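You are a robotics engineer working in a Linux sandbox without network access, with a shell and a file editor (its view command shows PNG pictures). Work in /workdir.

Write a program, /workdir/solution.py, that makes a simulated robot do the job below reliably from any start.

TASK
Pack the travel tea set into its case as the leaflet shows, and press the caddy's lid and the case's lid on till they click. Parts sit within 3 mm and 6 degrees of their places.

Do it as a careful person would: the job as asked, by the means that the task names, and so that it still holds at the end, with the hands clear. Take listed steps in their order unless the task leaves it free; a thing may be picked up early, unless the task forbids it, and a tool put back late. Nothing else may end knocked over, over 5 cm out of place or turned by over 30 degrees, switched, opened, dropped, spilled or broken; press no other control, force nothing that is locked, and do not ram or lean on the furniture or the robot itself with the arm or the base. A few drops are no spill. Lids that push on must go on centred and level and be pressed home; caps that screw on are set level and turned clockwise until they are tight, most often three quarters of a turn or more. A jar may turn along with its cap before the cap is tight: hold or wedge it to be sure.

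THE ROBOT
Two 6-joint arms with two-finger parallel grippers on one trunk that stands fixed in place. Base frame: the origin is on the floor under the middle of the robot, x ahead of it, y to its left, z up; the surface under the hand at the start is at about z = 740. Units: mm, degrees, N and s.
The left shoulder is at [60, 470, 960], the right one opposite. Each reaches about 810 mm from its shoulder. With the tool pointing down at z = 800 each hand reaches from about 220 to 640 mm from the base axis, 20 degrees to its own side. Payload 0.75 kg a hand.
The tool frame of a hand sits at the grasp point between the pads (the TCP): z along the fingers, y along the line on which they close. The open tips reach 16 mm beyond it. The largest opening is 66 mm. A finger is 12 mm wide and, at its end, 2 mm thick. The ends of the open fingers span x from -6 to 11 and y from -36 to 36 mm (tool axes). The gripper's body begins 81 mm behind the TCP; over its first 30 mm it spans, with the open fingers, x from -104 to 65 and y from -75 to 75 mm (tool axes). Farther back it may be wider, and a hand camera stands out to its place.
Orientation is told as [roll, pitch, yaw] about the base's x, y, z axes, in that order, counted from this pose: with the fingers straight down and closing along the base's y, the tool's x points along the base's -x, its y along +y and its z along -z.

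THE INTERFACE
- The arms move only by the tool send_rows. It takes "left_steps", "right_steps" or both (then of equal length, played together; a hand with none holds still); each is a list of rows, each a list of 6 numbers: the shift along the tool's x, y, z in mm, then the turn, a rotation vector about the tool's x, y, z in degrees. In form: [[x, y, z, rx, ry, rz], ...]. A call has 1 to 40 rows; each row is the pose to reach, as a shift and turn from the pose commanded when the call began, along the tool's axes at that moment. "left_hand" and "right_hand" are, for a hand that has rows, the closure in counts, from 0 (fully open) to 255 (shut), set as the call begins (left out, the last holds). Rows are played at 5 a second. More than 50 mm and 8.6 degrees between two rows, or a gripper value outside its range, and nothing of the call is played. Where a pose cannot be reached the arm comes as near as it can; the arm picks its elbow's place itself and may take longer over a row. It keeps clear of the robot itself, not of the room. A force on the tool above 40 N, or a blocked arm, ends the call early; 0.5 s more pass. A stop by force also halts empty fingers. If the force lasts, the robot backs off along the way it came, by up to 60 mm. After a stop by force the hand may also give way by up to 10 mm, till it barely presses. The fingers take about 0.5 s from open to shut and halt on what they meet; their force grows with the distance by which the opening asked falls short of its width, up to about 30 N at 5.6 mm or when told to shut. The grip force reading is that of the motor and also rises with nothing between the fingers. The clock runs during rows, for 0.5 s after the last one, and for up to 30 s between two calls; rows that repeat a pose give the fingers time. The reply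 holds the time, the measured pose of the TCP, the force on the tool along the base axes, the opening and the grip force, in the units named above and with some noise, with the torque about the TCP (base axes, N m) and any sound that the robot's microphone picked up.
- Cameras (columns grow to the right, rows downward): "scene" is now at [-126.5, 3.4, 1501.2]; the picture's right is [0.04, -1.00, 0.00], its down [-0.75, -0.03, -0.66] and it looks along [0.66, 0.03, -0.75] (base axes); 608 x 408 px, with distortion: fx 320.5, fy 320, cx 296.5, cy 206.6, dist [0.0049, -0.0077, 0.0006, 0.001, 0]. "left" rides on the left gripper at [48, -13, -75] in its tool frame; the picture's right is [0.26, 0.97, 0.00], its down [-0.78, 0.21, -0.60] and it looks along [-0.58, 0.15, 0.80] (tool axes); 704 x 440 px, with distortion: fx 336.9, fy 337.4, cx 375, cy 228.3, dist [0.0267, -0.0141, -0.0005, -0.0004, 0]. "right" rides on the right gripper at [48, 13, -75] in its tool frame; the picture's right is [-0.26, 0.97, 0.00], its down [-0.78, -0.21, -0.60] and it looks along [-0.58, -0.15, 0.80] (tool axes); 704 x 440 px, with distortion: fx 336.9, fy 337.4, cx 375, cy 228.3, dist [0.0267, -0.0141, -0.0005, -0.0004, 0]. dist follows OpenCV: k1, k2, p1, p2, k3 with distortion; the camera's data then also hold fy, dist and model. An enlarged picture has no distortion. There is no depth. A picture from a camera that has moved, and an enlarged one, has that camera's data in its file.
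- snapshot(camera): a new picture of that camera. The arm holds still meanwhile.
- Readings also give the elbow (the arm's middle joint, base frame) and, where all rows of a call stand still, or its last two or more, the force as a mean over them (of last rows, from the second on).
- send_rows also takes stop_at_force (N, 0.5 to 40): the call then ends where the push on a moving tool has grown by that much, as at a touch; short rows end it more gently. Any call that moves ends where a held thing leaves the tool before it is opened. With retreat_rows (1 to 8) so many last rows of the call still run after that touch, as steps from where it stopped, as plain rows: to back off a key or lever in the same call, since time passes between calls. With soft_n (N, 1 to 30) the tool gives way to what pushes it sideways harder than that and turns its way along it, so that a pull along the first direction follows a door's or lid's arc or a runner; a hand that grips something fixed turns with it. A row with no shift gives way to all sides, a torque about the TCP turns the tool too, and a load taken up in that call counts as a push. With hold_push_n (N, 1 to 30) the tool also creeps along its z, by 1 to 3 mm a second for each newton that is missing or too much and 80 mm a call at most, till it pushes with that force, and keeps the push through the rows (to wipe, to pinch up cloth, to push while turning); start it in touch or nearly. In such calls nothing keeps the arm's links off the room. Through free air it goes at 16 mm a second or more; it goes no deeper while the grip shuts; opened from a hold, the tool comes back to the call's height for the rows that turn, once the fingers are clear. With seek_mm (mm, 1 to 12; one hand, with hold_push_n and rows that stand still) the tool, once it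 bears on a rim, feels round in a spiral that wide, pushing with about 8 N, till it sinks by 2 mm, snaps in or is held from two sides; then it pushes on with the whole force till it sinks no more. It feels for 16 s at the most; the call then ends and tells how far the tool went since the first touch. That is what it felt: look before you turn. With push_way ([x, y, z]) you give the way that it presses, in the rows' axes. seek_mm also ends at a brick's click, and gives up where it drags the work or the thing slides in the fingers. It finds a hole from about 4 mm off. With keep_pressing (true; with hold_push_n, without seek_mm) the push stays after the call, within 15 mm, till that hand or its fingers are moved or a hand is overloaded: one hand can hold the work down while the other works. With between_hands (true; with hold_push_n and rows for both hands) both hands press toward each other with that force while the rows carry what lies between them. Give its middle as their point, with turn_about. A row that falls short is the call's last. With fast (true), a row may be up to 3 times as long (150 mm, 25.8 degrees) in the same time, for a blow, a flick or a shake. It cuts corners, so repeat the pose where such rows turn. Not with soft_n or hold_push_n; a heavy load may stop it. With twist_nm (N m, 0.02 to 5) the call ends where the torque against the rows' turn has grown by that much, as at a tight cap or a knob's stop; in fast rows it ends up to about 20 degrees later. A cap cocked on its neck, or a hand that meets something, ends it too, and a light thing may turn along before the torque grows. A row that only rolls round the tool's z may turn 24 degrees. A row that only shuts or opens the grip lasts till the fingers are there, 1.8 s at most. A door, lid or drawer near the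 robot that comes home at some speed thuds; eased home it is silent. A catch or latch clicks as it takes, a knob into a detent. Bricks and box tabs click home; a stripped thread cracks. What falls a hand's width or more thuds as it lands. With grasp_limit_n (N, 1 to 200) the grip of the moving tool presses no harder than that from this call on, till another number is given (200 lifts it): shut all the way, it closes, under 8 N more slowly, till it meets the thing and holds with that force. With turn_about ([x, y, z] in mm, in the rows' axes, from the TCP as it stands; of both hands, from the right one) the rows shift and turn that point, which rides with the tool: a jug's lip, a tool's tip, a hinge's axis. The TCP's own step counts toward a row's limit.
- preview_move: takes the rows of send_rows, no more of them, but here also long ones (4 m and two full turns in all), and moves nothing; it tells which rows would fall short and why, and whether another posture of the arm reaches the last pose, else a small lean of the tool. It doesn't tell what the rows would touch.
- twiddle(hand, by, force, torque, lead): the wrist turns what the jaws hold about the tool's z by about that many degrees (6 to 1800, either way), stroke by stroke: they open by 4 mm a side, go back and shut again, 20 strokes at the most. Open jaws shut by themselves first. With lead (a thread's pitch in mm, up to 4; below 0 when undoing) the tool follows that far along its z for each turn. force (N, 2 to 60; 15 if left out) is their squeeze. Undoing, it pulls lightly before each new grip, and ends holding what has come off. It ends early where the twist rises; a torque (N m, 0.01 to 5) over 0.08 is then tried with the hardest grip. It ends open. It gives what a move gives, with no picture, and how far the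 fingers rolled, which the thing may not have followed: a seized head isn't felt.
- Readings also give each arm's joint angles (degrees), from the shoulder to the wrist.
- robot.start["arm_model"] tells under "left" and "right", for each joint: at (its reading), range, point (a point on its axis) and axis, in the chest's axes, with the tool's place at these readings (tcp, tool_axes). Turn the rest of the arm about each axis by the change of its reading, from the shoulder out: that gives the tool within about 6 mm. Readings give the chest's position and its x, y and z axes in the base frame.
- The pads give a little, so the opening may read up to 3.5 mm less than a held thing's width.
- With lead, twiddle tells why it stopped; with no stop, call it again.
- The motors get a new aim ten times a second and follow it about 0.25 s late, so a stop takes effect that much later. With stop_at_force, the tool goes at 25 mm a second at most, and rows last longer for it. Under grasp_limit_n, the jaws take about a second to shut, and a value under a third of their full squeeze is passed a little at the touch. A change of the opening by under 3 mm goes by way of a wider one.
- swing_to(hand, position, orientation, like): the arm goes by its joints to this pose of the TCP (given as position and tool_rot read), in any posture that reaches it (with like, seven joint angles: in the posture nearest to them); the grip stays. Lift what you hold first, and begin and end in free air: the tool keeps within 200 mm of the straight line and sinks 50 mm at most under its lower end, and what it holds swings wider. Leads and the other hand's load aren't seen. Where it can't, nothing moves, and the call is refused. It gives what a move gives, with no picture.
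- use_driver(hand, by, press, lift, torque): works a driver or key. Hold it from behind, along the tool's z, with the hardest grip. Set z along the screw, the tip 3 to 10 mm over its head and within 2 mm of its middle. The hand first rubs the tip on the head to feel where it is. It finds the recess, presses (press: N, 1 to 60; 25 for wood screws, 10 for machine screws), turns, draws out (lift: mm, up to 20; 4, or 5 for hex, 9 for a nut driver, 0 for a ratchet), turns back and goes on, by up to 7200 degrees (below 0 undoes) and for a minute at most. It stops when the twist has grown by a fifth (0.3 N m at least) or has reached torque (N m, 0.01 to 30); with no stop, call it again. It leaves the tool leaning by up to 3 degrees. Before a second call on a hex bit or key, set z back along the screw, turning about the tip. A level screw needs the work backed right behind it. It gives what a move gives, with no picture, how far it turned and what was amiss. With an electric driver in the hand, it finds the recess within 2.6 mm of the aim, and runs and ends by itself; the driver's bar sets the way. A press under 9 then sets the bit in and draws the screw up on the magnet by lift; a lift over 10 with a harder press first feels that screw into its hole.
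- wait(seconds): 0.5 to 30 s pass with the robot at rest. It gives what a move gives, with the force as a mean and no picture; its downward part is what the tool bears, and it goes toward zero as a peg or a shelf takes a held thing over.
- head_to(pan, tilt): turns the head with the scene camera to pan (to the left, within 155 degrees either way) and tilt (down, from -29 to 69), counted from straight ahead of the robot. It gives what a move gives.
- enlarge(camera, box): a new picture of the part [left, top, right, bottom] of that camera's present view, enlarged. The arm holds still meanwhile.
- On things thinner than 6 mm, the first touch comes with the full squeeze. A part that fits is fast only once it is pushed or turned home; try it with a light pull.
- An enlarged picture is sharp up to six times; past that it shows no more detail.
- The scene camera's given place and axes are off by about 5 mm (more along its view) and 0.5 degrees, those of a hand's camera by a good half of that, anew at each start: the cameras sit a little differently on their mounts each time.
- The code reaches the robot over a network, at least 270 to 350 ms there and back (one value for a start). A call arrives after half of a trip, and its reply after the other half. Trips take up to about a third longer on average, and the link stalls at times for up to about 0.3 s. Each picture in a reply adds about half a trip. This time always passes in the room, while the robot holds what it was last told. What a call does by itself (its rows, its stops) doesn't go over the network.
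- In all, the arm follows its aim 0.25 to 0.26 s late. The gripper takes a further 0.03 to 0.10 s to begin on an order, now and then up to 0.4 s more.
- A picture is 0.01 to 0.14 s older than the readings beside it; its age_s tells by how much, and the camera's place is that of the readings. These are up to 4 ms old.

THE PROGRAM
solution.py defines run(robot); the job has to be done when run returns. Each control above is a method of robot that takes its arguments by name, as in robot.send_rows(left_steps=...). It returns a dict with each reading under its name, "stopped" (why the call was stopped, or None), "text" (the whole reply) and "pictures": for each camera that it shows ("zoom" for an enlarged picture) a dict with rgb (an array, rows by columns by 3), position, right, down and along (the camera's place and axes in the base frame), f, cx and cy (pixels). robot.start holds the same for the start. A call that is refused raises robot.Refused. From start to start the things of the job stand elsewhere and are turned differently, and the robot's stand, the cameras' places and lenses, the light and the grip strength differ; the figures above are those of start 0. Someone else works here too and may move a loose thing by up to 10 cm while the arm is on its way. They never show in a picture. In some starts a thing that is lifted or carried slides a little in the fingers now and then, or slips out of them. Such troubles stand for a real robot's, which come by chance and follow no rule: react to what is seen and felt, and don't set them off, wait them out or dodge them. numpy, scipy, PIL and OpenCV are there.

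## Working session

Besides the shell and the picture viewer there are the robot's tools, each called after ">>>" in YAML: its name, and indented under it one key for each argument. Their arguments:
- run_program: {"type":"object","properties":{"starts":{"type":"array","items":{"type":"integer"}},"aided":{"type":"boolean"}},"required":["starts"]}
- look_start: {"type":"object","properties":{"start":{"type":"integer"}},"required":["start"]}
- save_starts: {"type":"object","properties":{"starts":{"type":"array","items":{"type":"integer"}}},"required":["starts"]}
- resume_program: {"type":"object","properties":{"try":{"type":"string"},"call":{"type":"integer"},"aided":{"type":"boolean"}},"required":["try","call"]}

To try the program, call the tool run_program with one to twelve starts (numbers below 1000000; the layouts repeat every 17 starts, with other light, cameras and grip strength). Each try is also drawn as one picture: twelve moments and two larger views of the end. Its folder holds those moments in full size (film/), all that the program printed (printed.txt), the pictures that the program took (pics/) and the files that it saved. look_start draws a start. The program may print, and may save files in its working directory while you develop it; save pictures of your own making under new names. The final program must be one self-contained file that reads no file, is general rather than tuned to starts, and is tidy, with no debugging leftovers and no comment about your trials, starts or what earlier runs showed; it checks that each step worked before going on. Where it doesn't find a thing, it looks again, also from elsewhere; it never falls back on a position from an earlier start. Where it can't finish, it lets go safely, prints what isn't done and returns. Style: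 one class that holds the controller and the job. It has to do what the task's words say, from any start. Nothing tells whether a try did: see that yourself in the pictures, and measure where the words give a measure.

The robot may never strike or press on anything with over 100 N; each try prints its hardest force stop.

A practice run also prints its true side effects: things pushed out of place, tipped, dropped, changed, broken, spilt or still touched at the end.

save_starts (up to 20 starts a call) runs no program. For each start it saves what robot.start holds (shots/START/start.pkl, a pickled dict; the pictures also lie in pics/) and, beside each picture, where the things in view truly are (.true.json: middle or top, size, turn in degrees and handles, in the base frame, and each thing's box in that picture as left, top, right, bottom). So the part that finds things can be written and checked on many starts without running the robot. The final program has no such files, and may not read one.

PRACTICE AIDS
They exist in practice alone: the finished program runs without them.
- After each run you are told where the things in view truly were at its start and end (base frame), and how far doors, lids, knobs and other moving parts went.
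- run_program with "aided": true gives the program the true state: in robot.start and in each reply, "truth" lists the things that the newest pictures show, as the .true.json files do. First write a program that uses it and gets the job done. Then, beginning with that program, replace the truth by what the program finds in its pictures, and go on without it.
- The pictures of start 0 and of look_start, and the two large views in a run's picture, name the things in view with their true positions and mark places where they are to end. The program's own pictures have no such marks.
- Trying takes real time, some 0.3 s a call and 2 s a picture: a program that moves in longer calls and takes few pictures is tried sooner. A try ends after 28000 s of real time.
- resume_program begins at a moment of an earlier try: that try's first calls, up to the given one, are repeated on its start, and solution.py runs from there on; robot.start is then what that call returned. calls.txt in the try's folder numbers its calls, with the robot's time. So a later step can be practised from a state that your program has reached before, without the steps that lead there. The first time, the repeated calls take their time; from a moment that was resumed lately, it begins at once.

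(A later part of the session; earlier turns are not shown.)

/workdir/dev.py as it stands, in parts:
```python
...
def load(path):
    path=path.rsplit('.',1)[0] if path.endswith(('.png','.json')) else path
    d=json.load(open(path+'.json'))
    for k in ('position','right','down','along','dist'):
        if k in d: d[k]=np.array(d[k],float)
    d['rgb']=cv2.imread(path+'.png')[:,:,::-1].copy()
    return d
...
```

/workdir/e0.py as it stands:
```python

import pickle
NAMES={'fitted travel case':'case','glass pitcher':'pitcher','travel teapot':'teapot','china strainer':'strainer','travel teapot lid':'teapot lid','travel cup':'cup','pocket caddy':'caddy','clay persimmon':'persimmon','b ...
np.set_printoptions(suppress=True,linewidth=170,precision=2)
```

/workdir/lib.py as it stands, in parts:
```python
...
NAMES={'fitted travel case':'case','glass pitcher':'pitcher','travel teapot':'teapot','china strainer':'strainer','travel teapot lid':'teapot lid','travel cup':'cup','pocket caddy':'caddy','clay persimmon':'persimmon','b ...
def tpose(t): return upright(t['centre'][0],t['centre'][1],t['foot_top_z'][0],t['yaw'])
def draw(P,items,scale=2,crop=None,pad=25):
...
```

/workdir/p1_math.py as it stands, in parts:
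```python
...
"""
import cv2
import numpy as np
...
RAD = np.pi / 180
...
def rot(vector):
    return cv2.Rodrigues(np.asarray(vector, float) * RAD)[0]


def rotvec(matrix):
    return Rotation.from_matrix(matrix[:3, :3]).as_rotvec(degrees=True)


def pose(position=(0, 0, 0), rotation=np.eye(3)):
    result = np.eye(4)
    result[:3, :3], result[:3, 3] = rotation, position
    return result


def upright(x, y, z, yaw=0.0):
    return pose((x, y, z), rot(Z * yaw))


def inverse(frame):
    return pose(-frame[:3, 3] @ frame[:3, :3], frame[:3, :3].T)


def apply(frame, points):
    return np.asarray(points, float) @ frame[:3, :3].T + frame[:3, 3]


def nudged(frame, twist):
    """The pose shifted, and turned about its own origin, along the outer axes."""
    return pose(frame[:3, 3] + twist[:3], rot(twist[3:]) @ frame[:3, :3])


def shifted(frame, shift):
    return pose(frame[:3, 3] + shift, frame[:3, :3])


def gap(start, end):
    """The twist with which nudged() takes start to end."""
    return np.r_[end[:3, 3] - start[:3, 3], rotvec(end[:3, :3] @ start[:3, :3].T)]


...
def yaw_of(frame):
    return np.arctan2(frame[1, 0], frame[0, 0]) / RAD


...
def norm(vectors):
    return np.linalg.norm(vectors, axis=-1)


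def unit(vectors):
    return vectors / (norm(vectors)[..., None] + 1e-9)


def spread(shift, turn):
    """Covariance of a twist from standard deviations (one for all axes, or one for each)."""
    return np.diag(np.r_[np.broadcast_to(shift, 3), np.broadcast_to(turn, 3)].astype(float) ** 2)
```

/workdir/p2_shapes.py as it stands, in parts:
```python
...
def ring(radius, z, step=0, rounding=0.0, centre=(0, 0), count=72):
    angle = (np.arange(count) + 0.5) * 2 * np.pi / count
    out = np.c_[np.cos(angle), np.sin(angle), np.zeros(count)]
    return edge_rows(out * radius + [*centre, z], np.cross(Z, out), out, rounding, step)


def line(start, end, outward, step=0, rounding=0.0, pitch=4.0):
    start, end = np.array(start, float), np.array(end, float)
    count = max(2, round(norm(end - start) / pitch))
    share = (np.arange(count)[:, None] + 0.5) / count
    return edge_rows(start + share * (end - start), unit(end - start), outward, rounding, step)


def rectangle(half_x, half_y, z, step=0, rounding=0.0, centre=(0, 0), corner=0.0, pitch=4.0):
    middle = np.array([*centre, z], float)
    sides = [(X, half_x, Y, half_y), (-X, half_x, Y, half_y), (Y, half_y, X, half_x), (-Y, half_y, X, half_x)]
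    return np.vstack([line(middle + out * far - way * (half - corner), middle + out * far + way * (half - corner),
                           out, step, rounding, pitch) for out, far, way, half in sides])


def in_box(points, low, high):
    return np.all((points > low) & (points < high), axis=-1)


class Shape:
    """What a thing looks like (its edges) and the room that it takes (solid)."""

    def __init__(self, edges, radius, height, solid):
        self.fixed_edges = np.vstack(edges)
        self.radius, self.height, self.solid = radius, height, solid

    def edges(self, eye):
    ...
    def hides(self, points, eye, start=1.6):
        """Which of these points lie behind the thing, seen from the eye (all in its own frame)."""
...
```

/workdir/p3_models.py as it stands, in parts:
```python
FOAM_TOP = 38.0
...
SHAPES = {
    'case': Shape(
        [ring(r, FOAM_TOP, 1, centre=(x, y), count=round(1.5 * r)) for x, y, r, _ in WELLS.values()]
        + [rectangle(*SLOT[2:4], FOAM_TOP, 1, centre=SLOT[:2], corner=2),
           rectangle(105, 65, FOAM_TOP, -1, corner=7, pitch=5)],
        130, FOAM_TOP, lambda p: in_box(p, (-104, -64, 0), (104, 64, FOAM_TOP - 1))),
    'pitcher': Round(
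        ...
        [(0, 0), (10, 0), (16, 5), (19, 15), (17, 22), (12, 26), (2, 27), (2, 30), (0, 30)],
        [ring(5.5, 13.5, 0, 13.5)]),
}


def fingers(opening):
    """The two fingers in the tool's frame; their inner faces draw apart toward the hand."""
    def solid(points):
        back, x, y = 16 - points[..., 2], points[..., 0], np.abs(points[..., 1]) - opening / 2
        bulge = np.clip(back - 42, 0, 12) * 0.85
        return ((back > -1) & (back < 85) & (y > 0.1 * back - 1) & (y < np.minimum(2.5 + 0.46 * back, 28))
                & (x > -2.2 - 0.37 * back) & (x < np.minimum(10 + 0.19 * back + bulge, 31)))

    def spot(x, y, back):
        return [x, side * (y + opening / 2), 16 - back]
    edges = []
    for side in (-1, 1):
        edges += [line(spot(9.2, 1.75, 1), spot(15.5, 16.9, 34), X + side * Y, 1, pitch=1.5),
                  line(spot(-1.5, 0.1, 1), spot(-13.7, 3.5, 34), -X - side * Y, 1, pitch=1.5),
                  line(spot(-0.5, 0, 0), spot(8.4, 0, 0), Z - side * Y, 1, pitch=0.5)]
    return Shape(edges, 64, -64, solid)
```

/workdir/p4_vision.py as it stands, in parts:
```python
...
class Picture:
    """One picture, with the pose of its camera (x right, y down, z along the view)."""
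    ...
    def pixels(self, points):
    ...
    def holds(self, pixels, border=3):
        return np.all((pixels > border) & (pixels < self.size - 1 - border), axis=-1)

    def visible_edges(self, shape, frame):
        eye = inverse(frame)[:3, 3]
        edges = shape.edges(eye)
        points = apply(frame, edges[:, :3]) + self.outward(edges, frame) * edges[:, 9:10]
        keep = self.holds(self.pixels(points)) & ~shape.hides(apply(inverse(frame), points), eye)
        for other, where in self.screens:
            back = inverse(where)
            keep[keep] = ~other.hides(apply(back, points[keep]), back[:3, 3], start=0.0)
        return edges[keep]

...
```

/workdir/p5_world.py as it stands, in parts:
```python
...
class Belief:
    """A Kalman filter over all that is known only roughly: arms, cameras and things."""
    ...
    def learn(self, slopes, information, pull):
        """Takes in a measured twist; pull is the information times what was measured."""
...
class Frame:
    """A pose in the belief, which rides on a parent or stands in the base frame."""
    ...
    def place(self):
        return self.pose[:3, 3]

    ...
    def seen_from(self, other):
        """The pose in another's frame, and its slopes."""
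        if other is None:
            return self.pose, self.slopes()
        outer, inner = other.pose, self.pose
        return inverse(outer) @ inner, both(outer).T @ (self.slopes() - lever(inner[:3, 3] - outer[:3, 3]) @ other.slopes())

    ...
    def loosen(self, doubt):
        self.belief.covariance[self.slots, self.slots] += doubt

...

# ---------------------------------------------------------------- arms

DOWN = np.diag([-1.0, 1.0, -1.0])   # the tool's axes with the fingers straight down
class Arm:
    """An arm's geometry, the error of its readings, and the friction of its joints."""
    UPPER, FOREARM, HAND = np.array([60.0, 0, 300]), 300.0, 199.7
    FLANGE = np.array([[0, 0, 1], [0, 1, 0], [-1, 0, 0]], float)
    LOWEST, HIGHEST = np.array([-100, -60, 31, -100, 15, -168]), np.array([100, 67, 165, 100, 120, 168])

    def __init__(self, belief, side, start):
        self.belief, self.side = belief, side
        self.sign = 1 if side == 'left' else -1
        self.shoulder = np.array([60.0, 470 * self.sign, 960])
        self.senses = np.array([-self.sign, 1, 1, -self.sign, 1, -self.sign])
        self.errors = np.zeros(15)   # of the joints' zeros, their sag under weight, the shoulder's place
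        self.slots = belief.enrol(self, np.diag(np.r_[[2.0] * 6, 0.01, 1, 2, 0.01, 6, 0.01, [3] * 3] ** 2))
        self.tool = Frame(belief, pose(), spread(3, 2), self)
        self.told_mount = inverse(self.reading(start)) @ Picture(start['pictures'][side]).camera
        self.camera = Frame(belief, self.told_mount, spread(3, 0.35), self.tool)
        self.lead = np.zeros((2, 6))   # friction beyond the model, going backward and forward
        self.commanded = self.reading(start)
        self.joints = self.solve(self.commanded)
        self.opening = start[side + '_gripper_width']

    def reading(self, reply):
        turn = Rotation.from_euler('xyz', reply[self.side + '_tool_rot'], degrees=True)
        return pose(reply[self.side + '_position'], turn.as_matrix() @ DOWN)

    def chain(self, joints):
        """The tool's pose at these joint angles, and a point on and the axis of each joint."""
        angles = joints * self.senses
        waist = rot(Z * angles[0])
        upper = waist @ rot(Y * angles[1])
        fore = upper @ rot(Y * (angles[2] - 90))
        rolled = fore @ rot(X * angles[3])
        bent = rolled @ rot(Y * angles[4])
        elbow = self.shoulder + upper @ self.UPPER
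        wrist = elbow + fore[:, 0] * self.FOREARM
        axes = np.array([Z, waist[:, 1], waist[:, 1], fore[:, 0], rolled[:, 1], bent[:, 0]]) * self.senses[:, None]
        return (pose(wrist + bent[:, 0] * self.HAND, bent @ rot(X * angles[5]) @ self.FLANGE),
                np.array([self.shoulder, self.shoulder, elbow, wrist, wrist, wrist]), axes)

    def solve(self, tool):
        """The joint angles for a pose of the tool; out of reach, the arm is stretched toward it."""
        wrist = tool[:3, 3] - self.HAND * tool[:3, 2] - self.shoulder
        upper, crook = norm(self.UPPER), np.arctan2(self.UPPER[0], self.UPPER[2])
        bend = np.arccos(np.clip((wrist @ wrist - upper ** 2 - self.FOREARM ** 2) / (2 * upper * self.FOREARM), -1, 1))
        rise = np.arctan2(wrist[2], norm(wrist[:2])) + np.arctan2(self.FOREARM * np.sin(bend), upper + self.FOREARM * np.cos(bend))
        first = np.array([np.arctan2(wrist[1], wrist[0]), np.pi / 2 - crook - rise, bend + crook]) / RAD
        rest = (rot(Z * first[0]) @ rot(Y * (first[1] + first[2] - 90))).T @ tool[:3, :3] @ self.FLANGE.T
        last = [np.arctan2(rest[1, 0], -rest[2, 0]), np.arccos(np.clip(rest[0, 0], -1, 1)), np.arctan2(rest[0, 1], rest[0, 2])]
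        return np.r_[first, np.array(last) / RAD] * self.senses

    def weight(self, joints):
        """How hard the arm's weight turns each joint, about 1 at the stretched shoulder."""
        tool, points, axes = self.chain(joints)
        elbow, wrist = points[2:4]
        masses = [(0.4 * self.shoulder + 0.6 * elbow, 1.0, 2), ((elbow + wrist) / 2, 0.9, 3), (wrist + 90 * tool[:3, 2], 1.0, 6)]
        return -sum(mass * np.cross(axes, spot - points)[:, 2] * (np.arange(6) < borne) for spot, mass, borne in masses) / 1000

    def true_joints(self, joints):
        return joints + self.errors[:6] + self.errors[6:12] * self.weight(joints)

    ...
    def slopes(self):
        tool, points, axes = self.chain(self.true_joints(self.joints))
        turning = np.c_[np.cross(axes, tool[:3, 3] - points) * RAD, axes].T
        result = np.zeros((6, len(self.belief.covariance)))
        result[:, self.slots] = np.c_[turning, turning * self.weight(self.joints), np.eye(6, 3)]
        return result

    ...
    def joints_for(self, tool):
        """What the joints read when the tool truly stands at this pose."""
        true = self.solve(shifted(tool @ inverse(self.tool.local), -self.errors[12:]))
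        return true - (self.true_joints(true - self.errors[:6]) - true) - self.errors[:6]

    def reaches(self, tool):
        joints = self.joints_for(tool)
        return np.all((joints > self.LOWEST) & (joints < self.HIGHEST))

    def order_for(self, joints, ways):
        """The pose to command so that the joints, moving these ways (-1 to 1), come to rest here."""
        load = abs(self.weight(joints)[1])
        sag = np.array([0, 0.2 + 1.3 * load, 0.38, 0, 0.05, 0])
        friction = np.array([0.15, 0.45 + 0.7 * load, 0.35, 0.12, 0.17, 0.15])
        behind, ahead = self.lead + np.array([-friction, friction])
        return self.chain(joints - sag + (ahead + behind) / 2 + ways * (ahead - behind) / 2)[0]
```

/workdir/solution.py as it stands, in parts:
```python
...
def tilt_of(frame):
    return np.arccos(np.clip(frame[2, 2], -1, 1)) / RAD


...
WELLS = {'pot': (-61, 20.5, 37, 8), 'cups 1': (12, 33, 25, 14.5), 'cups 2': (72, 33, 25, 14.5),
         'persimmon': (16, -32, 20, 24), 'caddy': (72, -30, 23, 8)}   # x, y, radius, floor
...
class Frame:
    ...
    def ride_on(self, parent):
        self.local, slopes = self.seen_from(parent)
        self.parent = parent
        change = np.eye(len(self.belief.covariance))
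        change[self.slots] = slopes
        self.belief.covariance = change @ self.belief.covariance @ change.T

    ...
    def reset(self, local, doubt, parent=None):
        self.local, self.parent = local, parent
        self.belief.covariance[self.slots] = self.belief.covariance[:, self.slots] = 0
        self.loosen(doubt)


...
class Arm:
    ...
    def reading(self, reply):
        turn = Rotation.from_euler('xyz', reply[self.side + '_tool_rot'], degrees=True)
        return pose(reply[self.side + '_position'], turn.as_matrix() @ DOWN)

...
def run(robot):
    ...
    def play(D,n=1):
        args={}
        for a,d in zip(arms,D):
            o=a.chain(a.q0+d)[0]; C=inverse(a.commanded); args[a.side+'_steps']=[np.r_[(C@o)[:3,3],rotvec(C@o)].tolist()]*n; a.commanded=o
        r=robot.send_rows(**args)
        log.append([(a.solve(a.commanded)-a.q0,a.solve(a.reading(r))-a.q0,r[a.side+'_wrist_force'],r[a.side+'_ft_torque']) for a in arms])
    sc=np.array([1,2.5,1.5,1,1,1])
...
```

```bash
cd /workdir && python - <<'E'
import re
s=open('p3_models.py').read()
i=s.index('def fingers(')
s=s[:i]+'''def fingers(opening):
    """The two fingers, about the point between their tips; their inner faces draw apart toward the hand."""
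    def solid(points):
        back, x, y = -points[..., 2], points[..., 0], np.abs(points[..., 1]) - opening / 2
        bulge = np.clip(back - 42, 0, 12) * 0.85
        return ((back > -1) & (back < 85) & (y > 0.1 * back - 1) & (y < np.minimum(2.5 + 0.46 * back, 28))
                & (x > -6.2 - 0.37 * back) & (x < np.minimum(6 + 0.19 * back + bulge, 27)))

    def spot(x, y, back):
        return [x, side * (y + opening / 2), -back]
    edges = []
    for side in (-1, 1):
        edges += [line(spot(5.2, 1.75, 1), spot(11.5, 16.9, 34), X + side * Y, 1, pitch=1.5),
                  line(spot(-5.5, 0.1, 1), spot(-17.7, 3.5, 34), -X - side * Y, 1, pitch=1.5),
                  line(spot(-4.5, 0, 0), spot(4.4, 0, 0), Z - side * Y, 1, pitch=0.5)]
    return Shape(edges, 64, -84, solid, hollow=True)


def hand_points(opening):
    """Points on the outside of the fingers and under the gripper's body."""
    finger = [(x, side * (opening / 2 + y), -back)
              for back in (0, 8, 16, 28, 42, 60, 80) for side in (-1, 1)
              for x in (-6 - 0.37 * back, 0, 6 + 0.3 * back) for y in (0.1 * back, min(2 + 0.46 * back, 28))]
    body = [(x, y, -z) for x in np.linspace(-108, 62, 8) for y in np.linspace(-75, 75, 7) for z in (95, 127)]
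    return np.array(finger + body + [(52, y, -82) for y in (-25, 0, 25)], float)
'''
open('p3_models.py','w').write(s)
s=open('p2_shapes.py').read()
s=s.replace('''    def __init__(self, edges, radius, height, solid):
        self.fixed_edges = np.vstack(edges)
        self.radius, self.height, self.solid = radius, height, solid
''','''    def __init__(self, edges, radius, height, solid, box=(0, 0), hollow=False):
        self.fixed_edges = np.vstack(edges)
        self.radius, self.height, self.solid = radius, height, solid
        self.box = np.array(box, float)   # half its length and width, unless it is round
        self.hollow = hollow              # whether it leaves all its own edges in sight

    def distance(self, points):
        """How far points lie outside its footprint."""
        if not self.box.any():
            return norm(points[..., :2]) - self.radius
        beyond = np.abs(points[..., :2]) - self.box
        return norm(np.maximum(beyond, 0)) + np.minimum(beyond.max(axis=-1), 0)
''')
open('p2_shapes.py','w').write(s)
s=open('p4_vision.py').read()
s=s.replace('''        keep = self.holds(self.pixels(points)) & ~shape.hides(apply(inverse(frame), points), eye)
        for other, where in self.screens:
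            back = inverse(where)
''','''        keep = self.holds(self.pixels(points)) & (points[:, 2] > 10)
        if not shape.hollow:
            keep[keep] = ~shape.hides(apply(inverse(frame), points[keep]), eye)
        for other, where in self.screens:
            back = inverse(where)
''')
open('p4_vision.py','w').write(s)
s=open('p3_models.py').read()
s=s.replace("(104, 64, FOAM_TOP - 1))),","(104, 64, FOAM_TOP - 1)), box=(110, 70)),")
s=s.replace("""        [ring(5.5, 13.5, 0, 13.5)]),
""","""        [ring(5.5, 13.5, 0, 13.5)], clear=True),
    'scoop': Shape([rectangle(43, 11, 17)], 45, 17, lambda p: in_box(p, (-42, -10, 0), (42, 10, 3)), box=(43, 11)),
    'case lid': Shape([rectangle(110, 70, 70)], 130, 92, lambda p: in_box(p, (-109, -69, 0), (109, 69, 69)), box=(110, 70)),
""")
open('p3_models.py','w').write(s)
s=open('p5_world.py').read()
s=s.replace('''        self.tool = Frame(belief, pose(), spread(3, 2), self)
        self.told_mount = inverse(self.reading(start)) @ Picture(start['pictures'][side]).camera
        self.camera = Frame(belief, self.told_mount, spread(3, 0.35), self.tool)
''','''        self.tool = Frame(belief, self.TIPS, spread(3, 2), self)
        self.told_mount = inverse(self.reading(start)) @ Picture(start['pictures'][side]).camera
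        self.camera = Frame(belief, inverse(self.TIPS) @ self.told_mount, spread(3, 0.35), self.tool)
''')
s=s.replace('''    LOWEST, HIGHEST''','''    TIPS = pose((4, 0, 16))   # the frame that is steered, the "tool", lies between the fingertips
    STRETCH = 596             # the farthest that the wrist goes from the shoulder
    LOWEST, HIGHEST''')
s=s.replace('[-100, -60, 31, -100, 15, -168]','[-100, -60, 28, -100, 15, -168]')
s=s.replace('''    def chain(self''','''    def note(self, reply):
        """Takes in the readings of a reply; the pose and the joints are each rounded, so both are used."""
        joints = np.delete(reply[self.side + '_joint angles'], 2)
        tool, turning = self.turning(joints)
        weighted = turning.T / [0.08, 0.08, 0.08, 0.04, 0.04, 0.04] / 0.06
        self.joints = joints + np.linalg.solve(weighted @ turning + np.eye(6) / 0.04 ** 2, weighted @ gap(tool, self.reading(reply)))
        self.opening = reply[self.side + '_gripper_width']

    def chain(self''')
s=s.replace('''    def solve(self''','''    def turning(self, joints):
        """The pose at these joint angles, and its twist for a degree of each."""
        tool, points, axes = self.chain(joints)
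        return tool, np.c_[np.cross(axes, tool[:3, 3] - points) * RAD, axes].T

    def solve(self''')
s=s.replace('''        tool, points, axes = self.chain(self.true_joints(self.joints))
        turning = np.c_[np.cross(axes, tool[:3, 3] - points) * RAD, axes].T
''','''        turning = self.turning(self.true_joints(self.joints))[1]
''')
s=s.replace('''        true = self.solve(shifted(tool @ inverse(self.tool.local), -self.errors[12:]))
        return true - (self.true_joints(true - self.errors[:6]) - true) - self.errors[:6]
''','''        joints = self.solve(self.flange_for(tool)) - self.errors[:6]
        return joints - self.errors[6:12] * self.weight(joints)

    def flange_for(self, tool):
        return shifted(tool @ inverse(self.tool.local), -self.errors[12:])

    def stretch(self, tool):
        return norm(apply(self.flange_for(tool), -Z * self.HAND) - self.shoulder)

    def eased(self, tool):
        """The pose, leaning toward the shoulder as far as it takes to reach it."""
        axis = unit(np.cross(Z, self.shoulder - tool[:3, 3]))
        for _ in range(40):
            excess = self.stretch(tool) - self.STRETCH
            if excess < 0.05:
                break
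            tool = nudged(tool, np.r_[0, 0, 0, axis * min(excess / 3.5, 3)])
        return tool
''')
s=s.replace('''        joints = self.joints_for(tool)
        return np.all((joints > self.LOWEST) & (joints < self.HIGHEST))''','''        if self.stretch(tool) > self.STRETCH:
            return False
        joints = self.solve(self.flange_for(tool))
        return np.all((joints > self.LOWEST) & (joints < self.HIGHEST))''')
s=s.replace('''        self.opening = start[side + '_gripper_width']
''','''        self.opening, self.load = start[side + '_gripper_width'], None
''')
s=s.replace('''# ---------------------------------------------------------------- arms
''','''class Thing(Frame):
    def __init__(self, belief, kind, local, doubt):
        super().__init__(belief, local, doubt)
        self.kind, self.shape = kind, SHAPES[kind]

    @property
    def top(self):
        return self.place[2] + self.shape.height

    def distance(self, points):
        return self.shape.distance(apply(inverse(upright(*self.place, yaw_of(self.pose))), points))


# ---------------------------------------------------------------- arms
''')
open('p5_world.py','w').write(s)
E
cat > p6_job.py <<'E'

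# ---------------------------------------------------------------- the job

TABLE = 740.0
FULL_OPENING = 66.0
ON_TABLE = np.array([1, 1, 0.03, 0, 0, 1.0])

# Where the fingers bear on a part: how far from its axis, how high, how far the tips reach below
# that, how thick it is there, and how wide the fingers stand before and after they hold it.
Grip = namedtuple('Grip', 'offset height depth width before after')
GRIPS = {
    'pitcher': Grip(34.8, 52, 7, 2.5, 18, 9),
    'teapot': Grip(35.2, 44, 3, 3.5, 13, 9),
    'strainer': Grip(28.9, 29, 4, 7.3, 20, 12),
    'teapot lid': Grip(0, 24, 4, 15, 36, 26),
    'cup': Grip(0, 29, 4, 52, 66, 59),
    'caddy': Grip(0, 44, 5, 44, 62, 50),
    'caddy lid': Grip(0, 10, 5, 46, 62, 54),
    'scoop': Grip(0, 14, 3, 22, 38, 26),
    'persimmon': Grip(0, 16, 2, 38, 56, 43),
    'case lid': Grip(0, 86, 7, 16, 44, 36),
}


def doubt_on_table(shift, turn):
    return spread((shift, shift, 0.2), (0.1, 0.1, turn))


class Packer:
    """Drives the robot through the job."""

    def __init__(self, robot):
        self.robot, self.belief = robot, Belief()
        self.arms = [Arm(self.belief, side, robot.start) for side in ('left', 'right')]
        self.things = []
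        for arm in self.arms:
            self.find_fingers(arm, Picture(robot.start['pictures'][arm.side]))

    # ------------------------------------------------------------ moving

    def call(self, control, **arguments):
        reply = getattr(self.robot, control)(**arguments)
        for arm in self.arms:
            before = arm.joints
            arm.note(reply)
            arm.tool.loosen(spread(0.2, 0.06) * min(norm(arm.joints - before) / 40, 1))
        return reply

    def swing(self, arm, position):
        self.call('swing_to', hand=arm.side, position=list(position), orientation=[0, 0, 0])
        arm.commanded = pose(position, DOWN)

    def send(self, arm, orders, opening=None, **options):
        """Plays commanded poses, and sets the opening of the fingers as they begin."""
        for first in range(0, len(orders), 40):
            steps = [inverse(arm.commanded) @ order for order in orders[first:first + 40]]
            options[arm.side + '_steps'] = [np.r_[step[:3, 3], rotvec(step)].tolist() for step in steps]
            if opening is not None:
                options[arm.side + '_hand'] = round(255 * (1 - opening / FULL_OPENING))
            reply = self.call('send_rows', **options)
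            arm.commanded = arm.commanded @ steps[-1]
            if reply['stopped']:
                self.say('stopped', reply['stopped'])
                break
        return reply

    def move(self, arm, *goals, speed=190, opening=None, free=True):
        """Takes the tool through these poses in straight lines. A move in free air tells the friction."""
        path = [arm.tool.pose]
        for goal in goals:
            start, twist = path[-1], gap(path[-1], goal)
            count = int(max(norm(twist[:3]) / speed * 5, norm(twist[3:]) / 6.5)) + 1
            path += [nudged(start, twist * (k + 1) / count) for k in range(count)]
        joints = np.array([arm.joints] + [arm.joints_for(arm.eased(step)) for step in path[1:]])
        steps = np.diff(joints, axis=0)
        ways = np.sign(steps) * (np.abs(steps) > [0.03, 0.06, 0.08, 0.08, 0.1, 0.15])
        orders = [arm.order_for(*row) for row in zip(joints[1:], ways)]
        orders += [orders[-1], arm.order_for(joints[-1], 0.3 * ways[-1])]
        reply = self.send(arm, paced(arm.commanded, orders), opening)
        if free and not reply['stopped']:
            miss = np.clip(joints[-1] - arm.joints, -0.6, 0.6)
            arm.lead += miss * np.array([ways[-1] < 0, ways[-1] > 0]) * (0.5 if norm(steps[-1]) < 3 else 0.2)
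        return reply

    def settle(self, arm, goal, within=0.4, tries=5):
        for _ in range(tries):
            miss = gap(arm.tool.pose, goal)
            if norm(miss[:2]) < within and abs(miss[2]) < 2 * within and norm(miss[3:]) < 2 * within:
                break
            self.move(arm, goal, speed=40)

    def set_fingers(self, arm, opening):
        self.send(arm, [arm.commanded] * 2, opening)

    # ------------------------------------------------------------ seeing

    def find_fingers(self, arm, picture):
        """The fingers in the hand's own picture tell how its camera sits on the mount."""
        self.match(picture, arm.camera, arm.tool, fingers(arm.opening), floor=spread(0.1, 0.2))

    def look(self, arm):
        picture = Picture(self.robot.snapshot(camera=arm.side)['pictures'][arm.side])
        arm.joints = arm.solve(picture.camera @ inverse(arm.told_mount))
        return picture

    def screen(self, picture, camera, but):
        """Tells the picture what may hide the thing that is looked for."""
        back = inverse(camera.pose)
        picture.screens = [(thing.shape, back @ thing.pose) for thing in self.things if thing is not but]
        picture.screens += [(fingers(arm.opening), back @ arm.tool.pose) for arm in self.arms]

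    def match(self, picture, camera, frame, shape, least=0.0, floor=spread(0.15, 0.25)):
        """Fits a shape where the frame is believed to be, and learns from it if it scores well enough."""
        expected, slopes = frame.seen_from(camera)
        doubt = self.belief.doubt(slopes) + spread(0.4, 0.4)
        fit = picture.fit(shape, expected, doubt)
        if fit and fit.score >= least:
            pull = (fit.information + np.linalg.inv(doubt)) @ gap(expected, fit.frame)
            softened = np.linalg.inv(np.eye(6) + fit.information @ floor)
            self.belief.learn(slopes, softened @ fit.information, softened @ pull)
        return fit

    def measure(self, picture, camera, thing, least=0.35):
        self.screen(picture, camera, thing)
        fit = self.match(picture, camera, thing, thing.shape, least)
        return bool(fit and fit.score >= least)

    # ------------------------------------------------------------ planning

    def clearance(self, points, but=()):
        """The least room between these points and the things, or the table."""
        rooms = [np.maximum(thing.distance(points), points[..., 2] - thing.top).min()
                 for thing in self.things if thing not in but]
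        return min(rooms + [3 * (points[..., 2].min() - TABLE)])

    def travel(self, arm, goal, opening=None):
        """Goes up, over all that stands in the way, and down to the goal."""
        start, points = arm.tool.pose, hand_points(max(arm.opening, opening or 0))
        if arm.load:
            shape = arm.load.shape
            under = rectangle(*shape.box, 0, pitch=20) if shape.box.any() else ring(shape.radius, 0, count=12)
            points = np.vstack([points, apply(arm.load.local, under[:, :3])])
        twist = gap(start, goal)
        height = min(start[2, 3], goal[2, 3])
        for share in np.linspace(0, 1, int(norm(twist[:2]) / 20 + abs(twist[5]) / 15) + 2):
            step = arm.eased(nudged(start, twist * share))
            spots = apply(step, points)
            for thing in self.things:
                over = thing.distance(spots) < 15
                if thing is not arm.load and over.any():
                    height = max(height, step[2, 3] + thing.top + 15 - spots[over, 2].min())
        corners = [shifted(end, Z * max(0, height - end[2, 3])) for end in (start, goal)]
        return self.move(arm, *[corner for corner, end in zip(corners, (start, goal)) if corner[2, 3] > end[2, 3] + 1], goal, opening=opening)

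    def hold_cost(self, arm, tool, opening, but):
        """How awkward it is to have the tool here; infinite where the arm cannot."""
        if not (arm.reaches(shifted(tool, Z * 25)) and arm.reaches(tool)):
            return np.inf
        room = self.clearance(apply(tool, hand_points(opening)), but)
        roll = arm.solve(arm.flange_for(tool))[5]
        return max(0, 14 - room) ** 2 + (roll / 40) ** 2 + max(0, arm.stretch(tool) - 580) / 4


def paced(start, orders):
    """The same poses, with more between those that lie too far apart for one row."""
    result = []
    for order in orders:
        twist = gap(start, order)
        count = int(max(norm(twist[:3]) / 49, norm(twist[3:]) / 8.4)) + 1
        result += [nudged(start, twist * (k + 1) / count) for k in range(count)]
        start = order
    return result


def grip_pose(grip, yaw, lean, side=1):
    """The tool in a part's frame: closing across the way yaw, and leaning about the closing line."""
    return (upright(0, 0, grip.height, yaw) @ pose((0, side * grip.offset, 0), rot(-Y * lean) @ DOWN)
            @ pose(Z * grip.depth))
E
sed -i 's/^import cv2/from collections import namedtuple\n\nimport cv2/' p1_math.py; python -c "exec(open('lib.py').read())"
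```

```text
(no output)
```

```bash
cd /workdir && cat > e3.py <<'E'
def tpose(t): return upright(t['centre'][0],t['centre'][1],t['foot_top_z'][0],t['yaw'])
class Exp(Packer):
    def __init__(s,robot):
        s.log=[]; s.t=0; s.truth=robot.start['truth']
        super().__init__(robot)
        for t in s.truth:
            if t['name'] in NAMES: s.things.append(Thing(s.belief,NAMES[t['name']],tpose(t),doubt_on_table(.5,.5)))
        s.case=s.one('case')
    def one(s,k): return [t for t in s.things if t.kind==k][0]
    def say(s,*a): print(f'{s.t:.0f}',*a)
    def call(s,c,**a):
        r=super().call(c,**a); s.t=r['time']; s.last=r
        snd=[l for l in r['text'].split('\n') if 'sound' in l.lower() or 'click' in l.lower() or 'thud' in l.lower()]
        if snd: s.say('SOUND',snd,[k for k in r if 'left' not in k and 'right' not in k])
        return r
    def look(s,arm,tag=''):
        r=s.robot.snapshot(camera=arm.side); s.truth=r.get('truth',[]); p=r['pictures'][arm.side]; picture=Picture(p)
        arm.joints=arm.solve(picture.camera@inverse(arm.told_mount))
        s.log.append(dict(tag=tag,t=s.t,pic=p,side=arm.side,cam=arm.camera.pose,tool=arm.tool.pose,opening=arm.opening,things=[(t.kind,t.pose) for t in s.things],truth=s.truth))
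        return picture
    def tr(s,thing):
        c=[t for t in s.truth if NAMES.get(t['name'])==thing.kind]
        return min(c,key=lambda t:norm(np.array(t['centre'])-apply(thing.pose,Z*thing.shape.height/2))) if c else None
    def cmp(s,thing):
        t=s.tr(thing)
        return t and f"{thing.kind} est-true {(apply(thing.pose,Z*thing.shape.height/2)-t['centre']).round(1)} tilt {tilt_of(thing.pose):.1f}/{t['tilt']} foot {t['foot_top_z']}"
    def resync(s,thing):
        t=s.tr(thing)
        if t and norm(np.array(t['centre'][:2])-thing.place[:2])>6 and thing.parent is None:
            s.say('moved',thing.kind,t['centre']); thing.reset(tpose(t),doubt_on_table(.5,.5)); return True
    def plan(s,part,seat,arms=None):
        grip=GRIPS[part.kind]; best=(np.inf,)
        for arm in arms or s.arms:
            for side in (1,-1) if grip.offset else (1,):
                for lean in (0,7,14,21,28,35,42):
                    yaws=np.arange(-180,180,180 if part.shape.box.any() else 15)
                    base=lean**2/10+(2 if grip.offset and side!=arm.sign else 0)
                    if base>best[0]: break
                    pick=min((s.hold_cost(arm,part.pose@grip_pose(grip,y,lean,side),grip.before,[part]),y) for y in yaws)
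                    put=min((s.hold_cost(arm,seat@grip_pose(grip,y,lean,side),grip.after,[part,s.case]+s.under(seat)),y) for y in yaws) if seat is not None else (0,0)
                    if base+pick[0]+put[0]<best[0]: best=(base+pick[0]+put[0],arm,grip_pose(grip,pick[1],lean,side),grip_pose(grip,put[1],lean,side),lean,side,pick,put)
        return best
    def under(s,seat): return [t for t in s.things if t.parent is s.case and norm(t.place[:2]-seat[:2,3])<10]
    def park(s,arm): s.travel(arm,pose((340,400*arm.sign,1000),DOWN))
    def pick(s,part,seat):
        grip=GRIPS[part.kind]
        while True:
            plan=s.plan(part,seat)
            if len(plan)==1: s.say('no plan',part.kind); return
            cost,arm,hold,put=plan[:4]; s.say(part.kind,arm.side,'lean',plan[4:],cost)
            other=s.arms[arm is s.arms[0]]
            if abs(other.tool.place[1])<330: s.park(other)
            tool=part.pose@hold; rise=part.top-tool[2,3]
            s.travel(arm,shifted(tool,Z*(rise+55)+unit(tool[:3,0]*[1,1,0])*30),opening=66)
            P=s.look(arm,'far '+part.kind)
            if s.resync(part): continue
            ok=s.measure(P,arm.camera,part)
            s.move(arm,shifted(part.pose@hold,Z*(rise+12)),speed=100)
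            P=s.look(arm,'near '+part.kind)
            if s.resync(part): continue
            ok2=s.measure(P,arm.camera,part); break
        s.move(arm,shifted(part.pose@hold,Z*(rise+3)),speed=40,opening=grip.before)
        s.settle(arm,shifted(part.pose@hold,Z*(rise+3)),.7)
        s.move(arm,part.pose@hold,speed=40); s.settle(arm,part.pose@hold,.7,2)
        miss=gap(arm.tool.pose,part.pose@hold); T0=arm.tool.pose
        s.set_fingers(arm,0); s.say(' seen',ok,ok2,'miss',miss,'width',arm.opening,'tool moved',gap(T0,arm.tool.pose)[:3])
        part.ride_on(arm.tool); part.loosen(spread((.7,1,.7),(3,2,1))); arm.load=part; L0=part.local
        s.move(arm,shifted(arm.tool.pose,Z*25),speed=60,free=False)
        P=s.look(arm,'held '+part.kind); ok=s.measure(P,arm.camera,part)
        s.say(' held',ok,'width',arm.opening,'in hand',gap(L0,part.local),s.cmp(part))
        return arm,hold@inverse(put)
    def put(s,arm,turn,parent,local,entry,drop):
        part=arm.load; grip=GRIPS[part.kind]
        def goal(up): return shifted(parent.pose@local@inverse(turn)@inverse(part.local),Z*up)
        def see(tag):
            P=s.look(arm,tag+part.kind); s.resync(s.case)
            return [s.measure(P,arm.camera,t) for t in dict.fromkeys([part,s.case,parent]) if t.kind not in('scoop','case lid')]
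        g=goal(entry+35); s.travel(arm,shifted(g,unit(g[:3,0]*[1,1,0])*25)); ok=see('over ')
        s.move(arm,goal(entry+6),speed=80); ok2=see('close ')
        s.move(arm,goal(entry+2),speed=40); s.settle(arm,goal(entry+2))
        s.say(' at entry',ok,ok2,gap(arm.tool.pose,goal(entry+2)),s.cmp(part),s.cmp(s.case))
        s.move(arm,goal(max(entry-5,drop)),speed=20,free=False); m1=gap(arm.tool.pose,goal(max(entry-5,drop)))
        s.move(arm,goal(drop),speed=40,free=False); m2=gap(arm.tool.pose,goal(drop))
        s.look(arm,'down '+part.kind); s.say(' down',m1[:3],m2[:3],s.cmp(part))
        s.set_fingers(arm,grip.after); arm.load=None
        part.reset(local@inverse(turn),spread(.5,.7),parent)
        s.move(arm,shifted(arm.tool.pose,Z*25),shifted(arm.tool.pose,Z*50+unit(g[:3,0]*[1,1,0])*25),speed=80); s.set_fingers(arm,66)
        P=s.look(arm,'after '+part.kind); L0=part.local; ok=s.measure(P,arm.camera,part); s.say(' after',ok,gap(L0,part.local),s.cmp(part),s.cmp(s.case))
        part.ride_on(s.case)
    def pack(s,part,parent,local,entry,drop):
        r=s.pick(part,parent.pose@local)
        if r: s.put(r[0],r[1],parent,local,entry,drop)
        return bool(r)
def run(robot):
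    s=Exp(robot)
    try:
        for a in s.arms: s.swing(a,(340,400*a.sign,1000))
        def well(n,up=0): x,y,r,f=WELLS[n]; return upright(x,y,f+up)
        c=s.case; o=s.one
        s.pack(o('pitcher'),c,well('pot'),30,.5) and s.pack(o('teapot'),o('pitcher'),upright(0,0,19),36,.5) and s.pack(o('strainer'),o('teapot'),upright(0,0,12),29,10) and s.pack(o('teapot lid'),o('strainer'),upright(0,0,24),10,1)
        cups=sorted([t for t in s.things if t.kind=='cup'],key=lambda t:norm(t.place-s.arms[0].shoulder))
        for k,cup in enumerate(cups[:3]): s.pack(cup,c,well('cups 2',k*7),23.5,2)
        s.pack(o('caddy'),c,well('caddy'),30,.5) and s.pack(o('caddy lid'),o('caddy'),upright(0,0,44),14,5)
        s.pack(o('persimmon'),c,well('persimmon'),14,3)
        s.pack(o('scoop'),c,upright(-56,-42,31),7,1)
    finally:
        pickle.dump(s.log,open('log.pkl','wb'))
E
cat p[0-9]_*.py e0.py e3.py > solution.py; cat > fake.py <<'E'
# crude offline stand-in, to catch programming errors
import sys,pickle,json,glob,numpy as np,time
exec(open('/workdir/solution.py').read())
class Fake:
    class Refused(Exception): pass
    def __init__(s,k):
        s.start=pickle.load(open(f'/workdir/shots/{k}/start.pkl','rb')); tr=json.load(open(glob.glob(f'/workdir/shots/{k}/pics/*scene.true.json')[0])); s.start['truth']=tr
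        B=Belief(); s.a={h:Arm(B,h,s.start) for h in('left','right')}; s.T={h:s.a[h].reading(s.start) for h in s.a}; s.w={h:66 for h in s.a}; s.t=0
    def reply(s):
        r=dict(time=s.t,stopped=None,text='')
        for h in s.a:
            r[h+'_position']=s.T[h][:3,3]; r[h+'_tool_rot']=Rotation.from_matrix(s.T[h][:3,:3]@DOWN).as_euler('xyz',degrees=True); r[h+'_joint angles']=np.insert(s.a[h].solve(s.T[h]),2,0); r[h+'_gripper_width']=s.w[h]; r[h+'_wrist_force']=[0,0,0]
        return r
    def swing_to(s,hand,position,orientation): s.T[hand]=pose(position,Rotation.from_euler('xyz',orientation,degrees=True).as_matrix()@DOWN); return s.reply()
    def send_rows(s,**k):
        for h in s.a:
            if h+'_steps' in k:
                R=np.array(k[h+'_steps']); assert len(R)<=40; P=[pose()]+[pose(r[:3],rot(r[3:])) for r in R]
                for a,b in zip(P,P[1:]): assert norm(gap(a,b)[:3])<50 and norm(gap(a,b)[3:])<8.6
                s.T[h]=s.T[h]@P[-1]; s.t+=len(R)*.2+.9
                if h+'_hand' in k: s.w[h]=66*(1-k[h+'_hand']/255)
        return s.reply()
    def snapshot(s,camera):
        p=dict(s.start['pictures'][camera]); C=s.T[camera]@s.a[camera].told_mount; p.update(position=C[:3,3],right=C[:3,0],down=C[:3,1],along=C[:3,2],rgb=p['rgb']*0)
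        return dict(pictures={camera:p},truth=s.start['truth'])
t=time.time(); run(Fake(int(sys.argv[1]))); print(time.time()-t)
E
cd /tmp && OMP_NUM_THREADS=1 python /workdir/fake.py 8 2>&1 | grep -v '^[0-9]*  ' | tail -30
```

```text
Traceback (most recent call last):
TypeError: string indices must be integers, not 'str'
```

```bash
cd /workdir && head -c 400 shots/8/pics/*scene.true.json; sed -i "s/s.start\['truth'\]=tr$/s.start['truth']=[v for v in tr.values() if isinstance(v,list)][0]/" fake.py;  cd /tmp && OMP_NUM_THREADS=1 python /workdir/fake.py 8 2>&1 | grep -Ev '^[0-9]+  ' | tail -30
```

```text
{"time_s": 0.0, "things": [{"name": "fitted travel case", "centre": [459.0, 83.0, 759.0], "size": [220.0, 140.0, 38.0], "yaw": 87.0, "tilt": 0, "foot_top_z": [740.0, 778.0], "box": [286, 165, 353, 211]}, {"name": "glass pitcher", "centre": [372.0, -157.0, 767.0], "size": [72.0, 72.0, 55.0], "yaw": 40.0, "tilt": 0, "foot_top_z": [740.0, 795.0], "box": [373, 204, 399, 231]}, {"name": "travel teapot"0 pitcher right lean (0, -1, (np.float64(0.00020333623188808657), np.int64(0)), (np.float64(5.60200341849708), np.int64(-105))) 5.602206754728969
44 teapot right lean (0, -1, (np.float64(0.01092088005972182), np.int64(120)), (np.float64(5.86436575668464), np.int64(0))) 5.875286636744361
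88 strainer right lean (7, -1, (np.float64(0.011297640308970496), np.int64(-75)), (np.float64(2.875979341662747), np.int64(150))) 7.787276981971718
Traceback (most recent call last):
  File "/workdir/fake.py", line 26, in <module>
    t=time.time(); run(Fake(int(sys.argv[1]))); print(time.time()-t)
                   ~~~^^^^^^^^^^^^^^^^^^^^^^^^
  File "<string>", line 910, in run
  File "<string>", line 901, in pack
  File "<string>", line 872, in pick
  File "<string>", line 707, in move
  File "<string>", line 688, in send
  File "<string>", line 822, in call
  File "<string>", line 670, in call
  File "/workdir/fake.py", line 19, in send_rows
    for a,b in zip(P,P[1:]): assert norm(gap(a,b)[:3])<50 and norm(gap(a,b)[3:])<8.6
                                    ^^^^^^^^^^^^^^^^^^^^^^^^^^^^^^^^^^^^^^^^^^^^^^^^
AssertionError
```

```bash
cd /workdir && python - <<'E'
s=open('p6_job.py').read()
s=s.replace('''        for first in range(0, len(orders), 40):
            steps = [inverse(arm.commanded) @ order for order in orders[first:first + 40]]
''','''        while orders:
            steps = [inverse(arm.commanded) @ order for order in orders[:40]]
            steps = list(takewhile(lambda step: norm(rotvec(step)) < 170, steps))
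''').replace('''            arm.commanded = arm.commanded @ steps[-1]
''','''            arm.commanded, orders = orders[len(steps) - 1], orders[len(steps):]
''')
open('p6_job.py','w').write(s)
E
sed -i 's/^from collections import namedtuple/from collections import namedtuple\nfrom itertools import takewhile/' p1_math.py
sed -i "s/'lean',plan\[4:\],cost)/'lean',plan[4:6],round(cost))/" e3.py
cat p[0-9]_*.py e0.py e3.py > solution.py; cd /tmp && OMP_NUM_THREADS=1 python /workdir/fake.py 8 2>&1 | grep -Ev '^[0-9]+  ' | tail -30
```

```text
0 pitcher right lean (0, -1) 6
44 teapot right lean (0, -1) 6
88 strainer right lean (7, -1) 8
126 teapot lid left lean (0, 1) 4
173 cup left lean (0, 1) 0
218 cup left lean (0, 1) 0
252 cup left lean (0, 1) 0
278 caddy left lean (0, 1) 0
312 caddy lid left lean (0, 1) 0
339 persimmon left lean (0, 1) 2
371 scoop left lean (21, 1) 302
10.016264200210571
```

>>> run_program:
  starts: [8]
  aided: true

```text
start 8: the program ran to its end; ended at 479 s after 305 calls; force stops 0; side effects: none; picture: runs/010_start8/film.png
truly, at the start (base frame, mm): fitted travel case middle [459.0, 83.0, 759.0], turned 87.0 degrees; glass pitcher middle [372.0, -157.0, 767.0], turned 40.0 degrees; travel teapot middle [430.0, -357.0, 763.0], turned -104.0 degrees; china strainer middle [303.0, -277.0, 755.0], turned 105.0 degrees; travel teapot lid middle [275.0, 62.0, 754.0], turned 168.0 degrees; travel cup middle [591.0, 487.0, 755.0], turned -14.0 degrees; travel cup middle [375.0, 560.0, 755.0], turned 22.0 degrees; travel cup middle [508.0, 248.0, 755.0], turned 9.0 degrees; travel cup middle [281.0, -30.0, 755.0], turned 85.0 degrees; travel cup middle [472.0, 338.0, 755.0], turned 26.0 degrees; travel cup middle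 [300.0, 365.0, 755.0], turned 97.0 degrees; pocket caddy middle [378.0, 409.0, 769.0], turned 94.0 degrees; clay persimmon middle [385.0, 303.0, 755.0], turned -46.0 degrees; bamboo leaf scoop middle [353.0, 237.0, 748.0], turned 168.0 degrees; pocket caddy lid middle [551.0, 574.0, 748.0], turned -68.0 degrees; travel case lid middle [585.0, -195.0, 786.0], turned -12.0 degrees
truly, at the end (base frame, mm): fitted travel case middle [457.0, 82.0, 759.0], turned 86.0 degrees; glass pitcher middle [432.0, 22.0, 775.0], turned -18.0 degrees; travel teapot middle [431.0, 22.0, 790.0], turned -140.0 degrees; china strainer middle [431.0, 22.0, 793.0], turned 57.0 degrees; travel teapot lid middle [431.0, 21.0, 816.0], turned 177.0 degrees; travel cup middle [429.0, 155.0, 779.0], turned -34.0 degrees; travel cup middle [508.0, 248.0, 755.0], turned 9.0 degrees; travel cup middle [281.0, -30.0, 755.0], turned 85.0 degrees; travel cup middle [429.0, 155.0, 789.0], turned 12.0 degrees; travel cup middle [429.0, 155.0, 769.0], turned 71.0 degrees; pocket caddy middle [492.0, 151.0, 777.0], turned 72.0 degrees; clay persimmon middle [386.0, 305.0, 755.0], turned -43.0 degrees; bamboo leaf scoop middle [496.0, 22.0, 779.0], turned 86.0 degrees; pocket caddy lid middle [492.0, 151.0, 807.0], turned -109.0 degrees; travel case lid middle [585.0, -195.0, 786.0], turned -12.0 degrees; travel set leaflet middle [760.0, 323.0, 873.0], turned -96.0 degrees
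est-true [-0.2  0.8  0.2] tilt 0.0/0 foot [740.0, 778.0]
341 caddy lid left lean (0, 1) 0
357  seen True False miss [-0.6  -0.    0.29  0.01  0.08  0.17] width 43.5 tool moved [-0.13 -0.01 -0.09]
359  held True width 43.5 in hand [-0.2   0.22  2.66  0.24  0.41 -0.01] caddy lid est-true [ 0.7  1.1 -2.5] tilt 0.4/0 foot [766.0, 782.0]
376  at entry [True, True, False] [False, True, True] [-0.03 -0.01 -0.79 -0.02  0.01  0.09] caddy lid est-true [ 1.4  0.3 -1.8] tilt 0.6/1 foot [811.0, 828.0] case est-true [-0.2  0.7  0.3] tilt 0.0/0 foot [740.0, 778.0]
379  down [ 0.77 -0.53  1.49] [-0.12  0.11 -2.67] caddy lid est-true [0.5 0.8 0.5] tilt 0.4/1 foot [800.0, 816.0]
385  after True [-0.21 -1.39  0.82  0.44 -0.06  0.  ] caddy lid est-true [ 1.8 -0.5 -5.5] tilt 1.1/0 foot [799.0, 815.0] case est-true [-0.2  0.7  0.3] tilt 0.0/0 foot [740.0, 778.0]
385 persimmon left lean (0, 1) 2
402  seen True True miss [-0.28 -0.3  -0.66 -0.09 -0.03 -0.14] width 35.9 tool moved [ 0.31 -0.15  0.09]
405 stopped stopped in row 5 (left hand): the held thing left the tool; the commanded pose is now the measured one
405  held False width 0.0 in hand [0. 0. 0. 0. 0. 0.] persimmon est-true [-0.2 -2.8 25.8] tilt 0.2/0 foot [740.0, 770.0]
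422  at entry [False, True] [False, True] [ 0.19 -0.17  1.35 -0.04  0.01 -0.07] persimmon est-true [ 105.4 -208.1   38.9] tilt 0.0/0 foot [740.0, 770.0] case est-true [-0.3  0.7  0.3] tilt 0.0/0 foot [740.0, 778.0]
425  down [ 0.89 -0.46  1.89] [ 2.   -1.64  3.72] persimmon est-true [ 102.6 -208.2   23.6] tilt 0.6/0 foot [740.0, 770.0]
431  after True [ 0.3   0.51 -0.16 -0.21  0.07 -0.  ] persimmon est-true [ 105.  -207.9   24.1] tilt 0.2/0 foot [740.0, 770.0] case est-true [-0.3  0.6  0.3] tilt 0.0/0 foot [740.0, 778.0]
431 scoop left lean (14, 1) 293
449  seen True True miss [ 0.18  0.08 -0.24 -0.07 -0.11 -0.19] width 20.9 tool moved [-0.55 -0.7  -0.22]
451  held True width 20.9 in hand [ 0.39 -0.79 -0.09 -0.38  0.21  0.31] scoop est-true [0.4 0.6 0.5] tilt 0.6/0 foot [766.0, 783.0]
469  at entry [True] [True] [ 0.51  0.14 -1.37 -0.03 -0.15 -0.11] scoop est-true [-0.1  2.2 -5.9] tilt 0.2/0 foot [787.0, 805.0] case est-true [-0.3  0.6  0.3] tilt 0.0/0 foot [740.0, 778.0]
472  down [ 0.26 -0.94  1.12] [-0.65  0.32 -0.66] scoop est-true [ 0.4 -0.6 -0.1] tilt 0.3/0 foot [773.0, 791.0]
478  after True [-0.02  1.02 -0.2  -0.52  0.   -0.5 ] scoop est-true [0.3 2.3 0.6] tilt 0.5/0 foot [771.0, 788.0] case est-true [1.7 0.6 0.3] tilt 0.0/0 foot [740.0, 778.0]
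```

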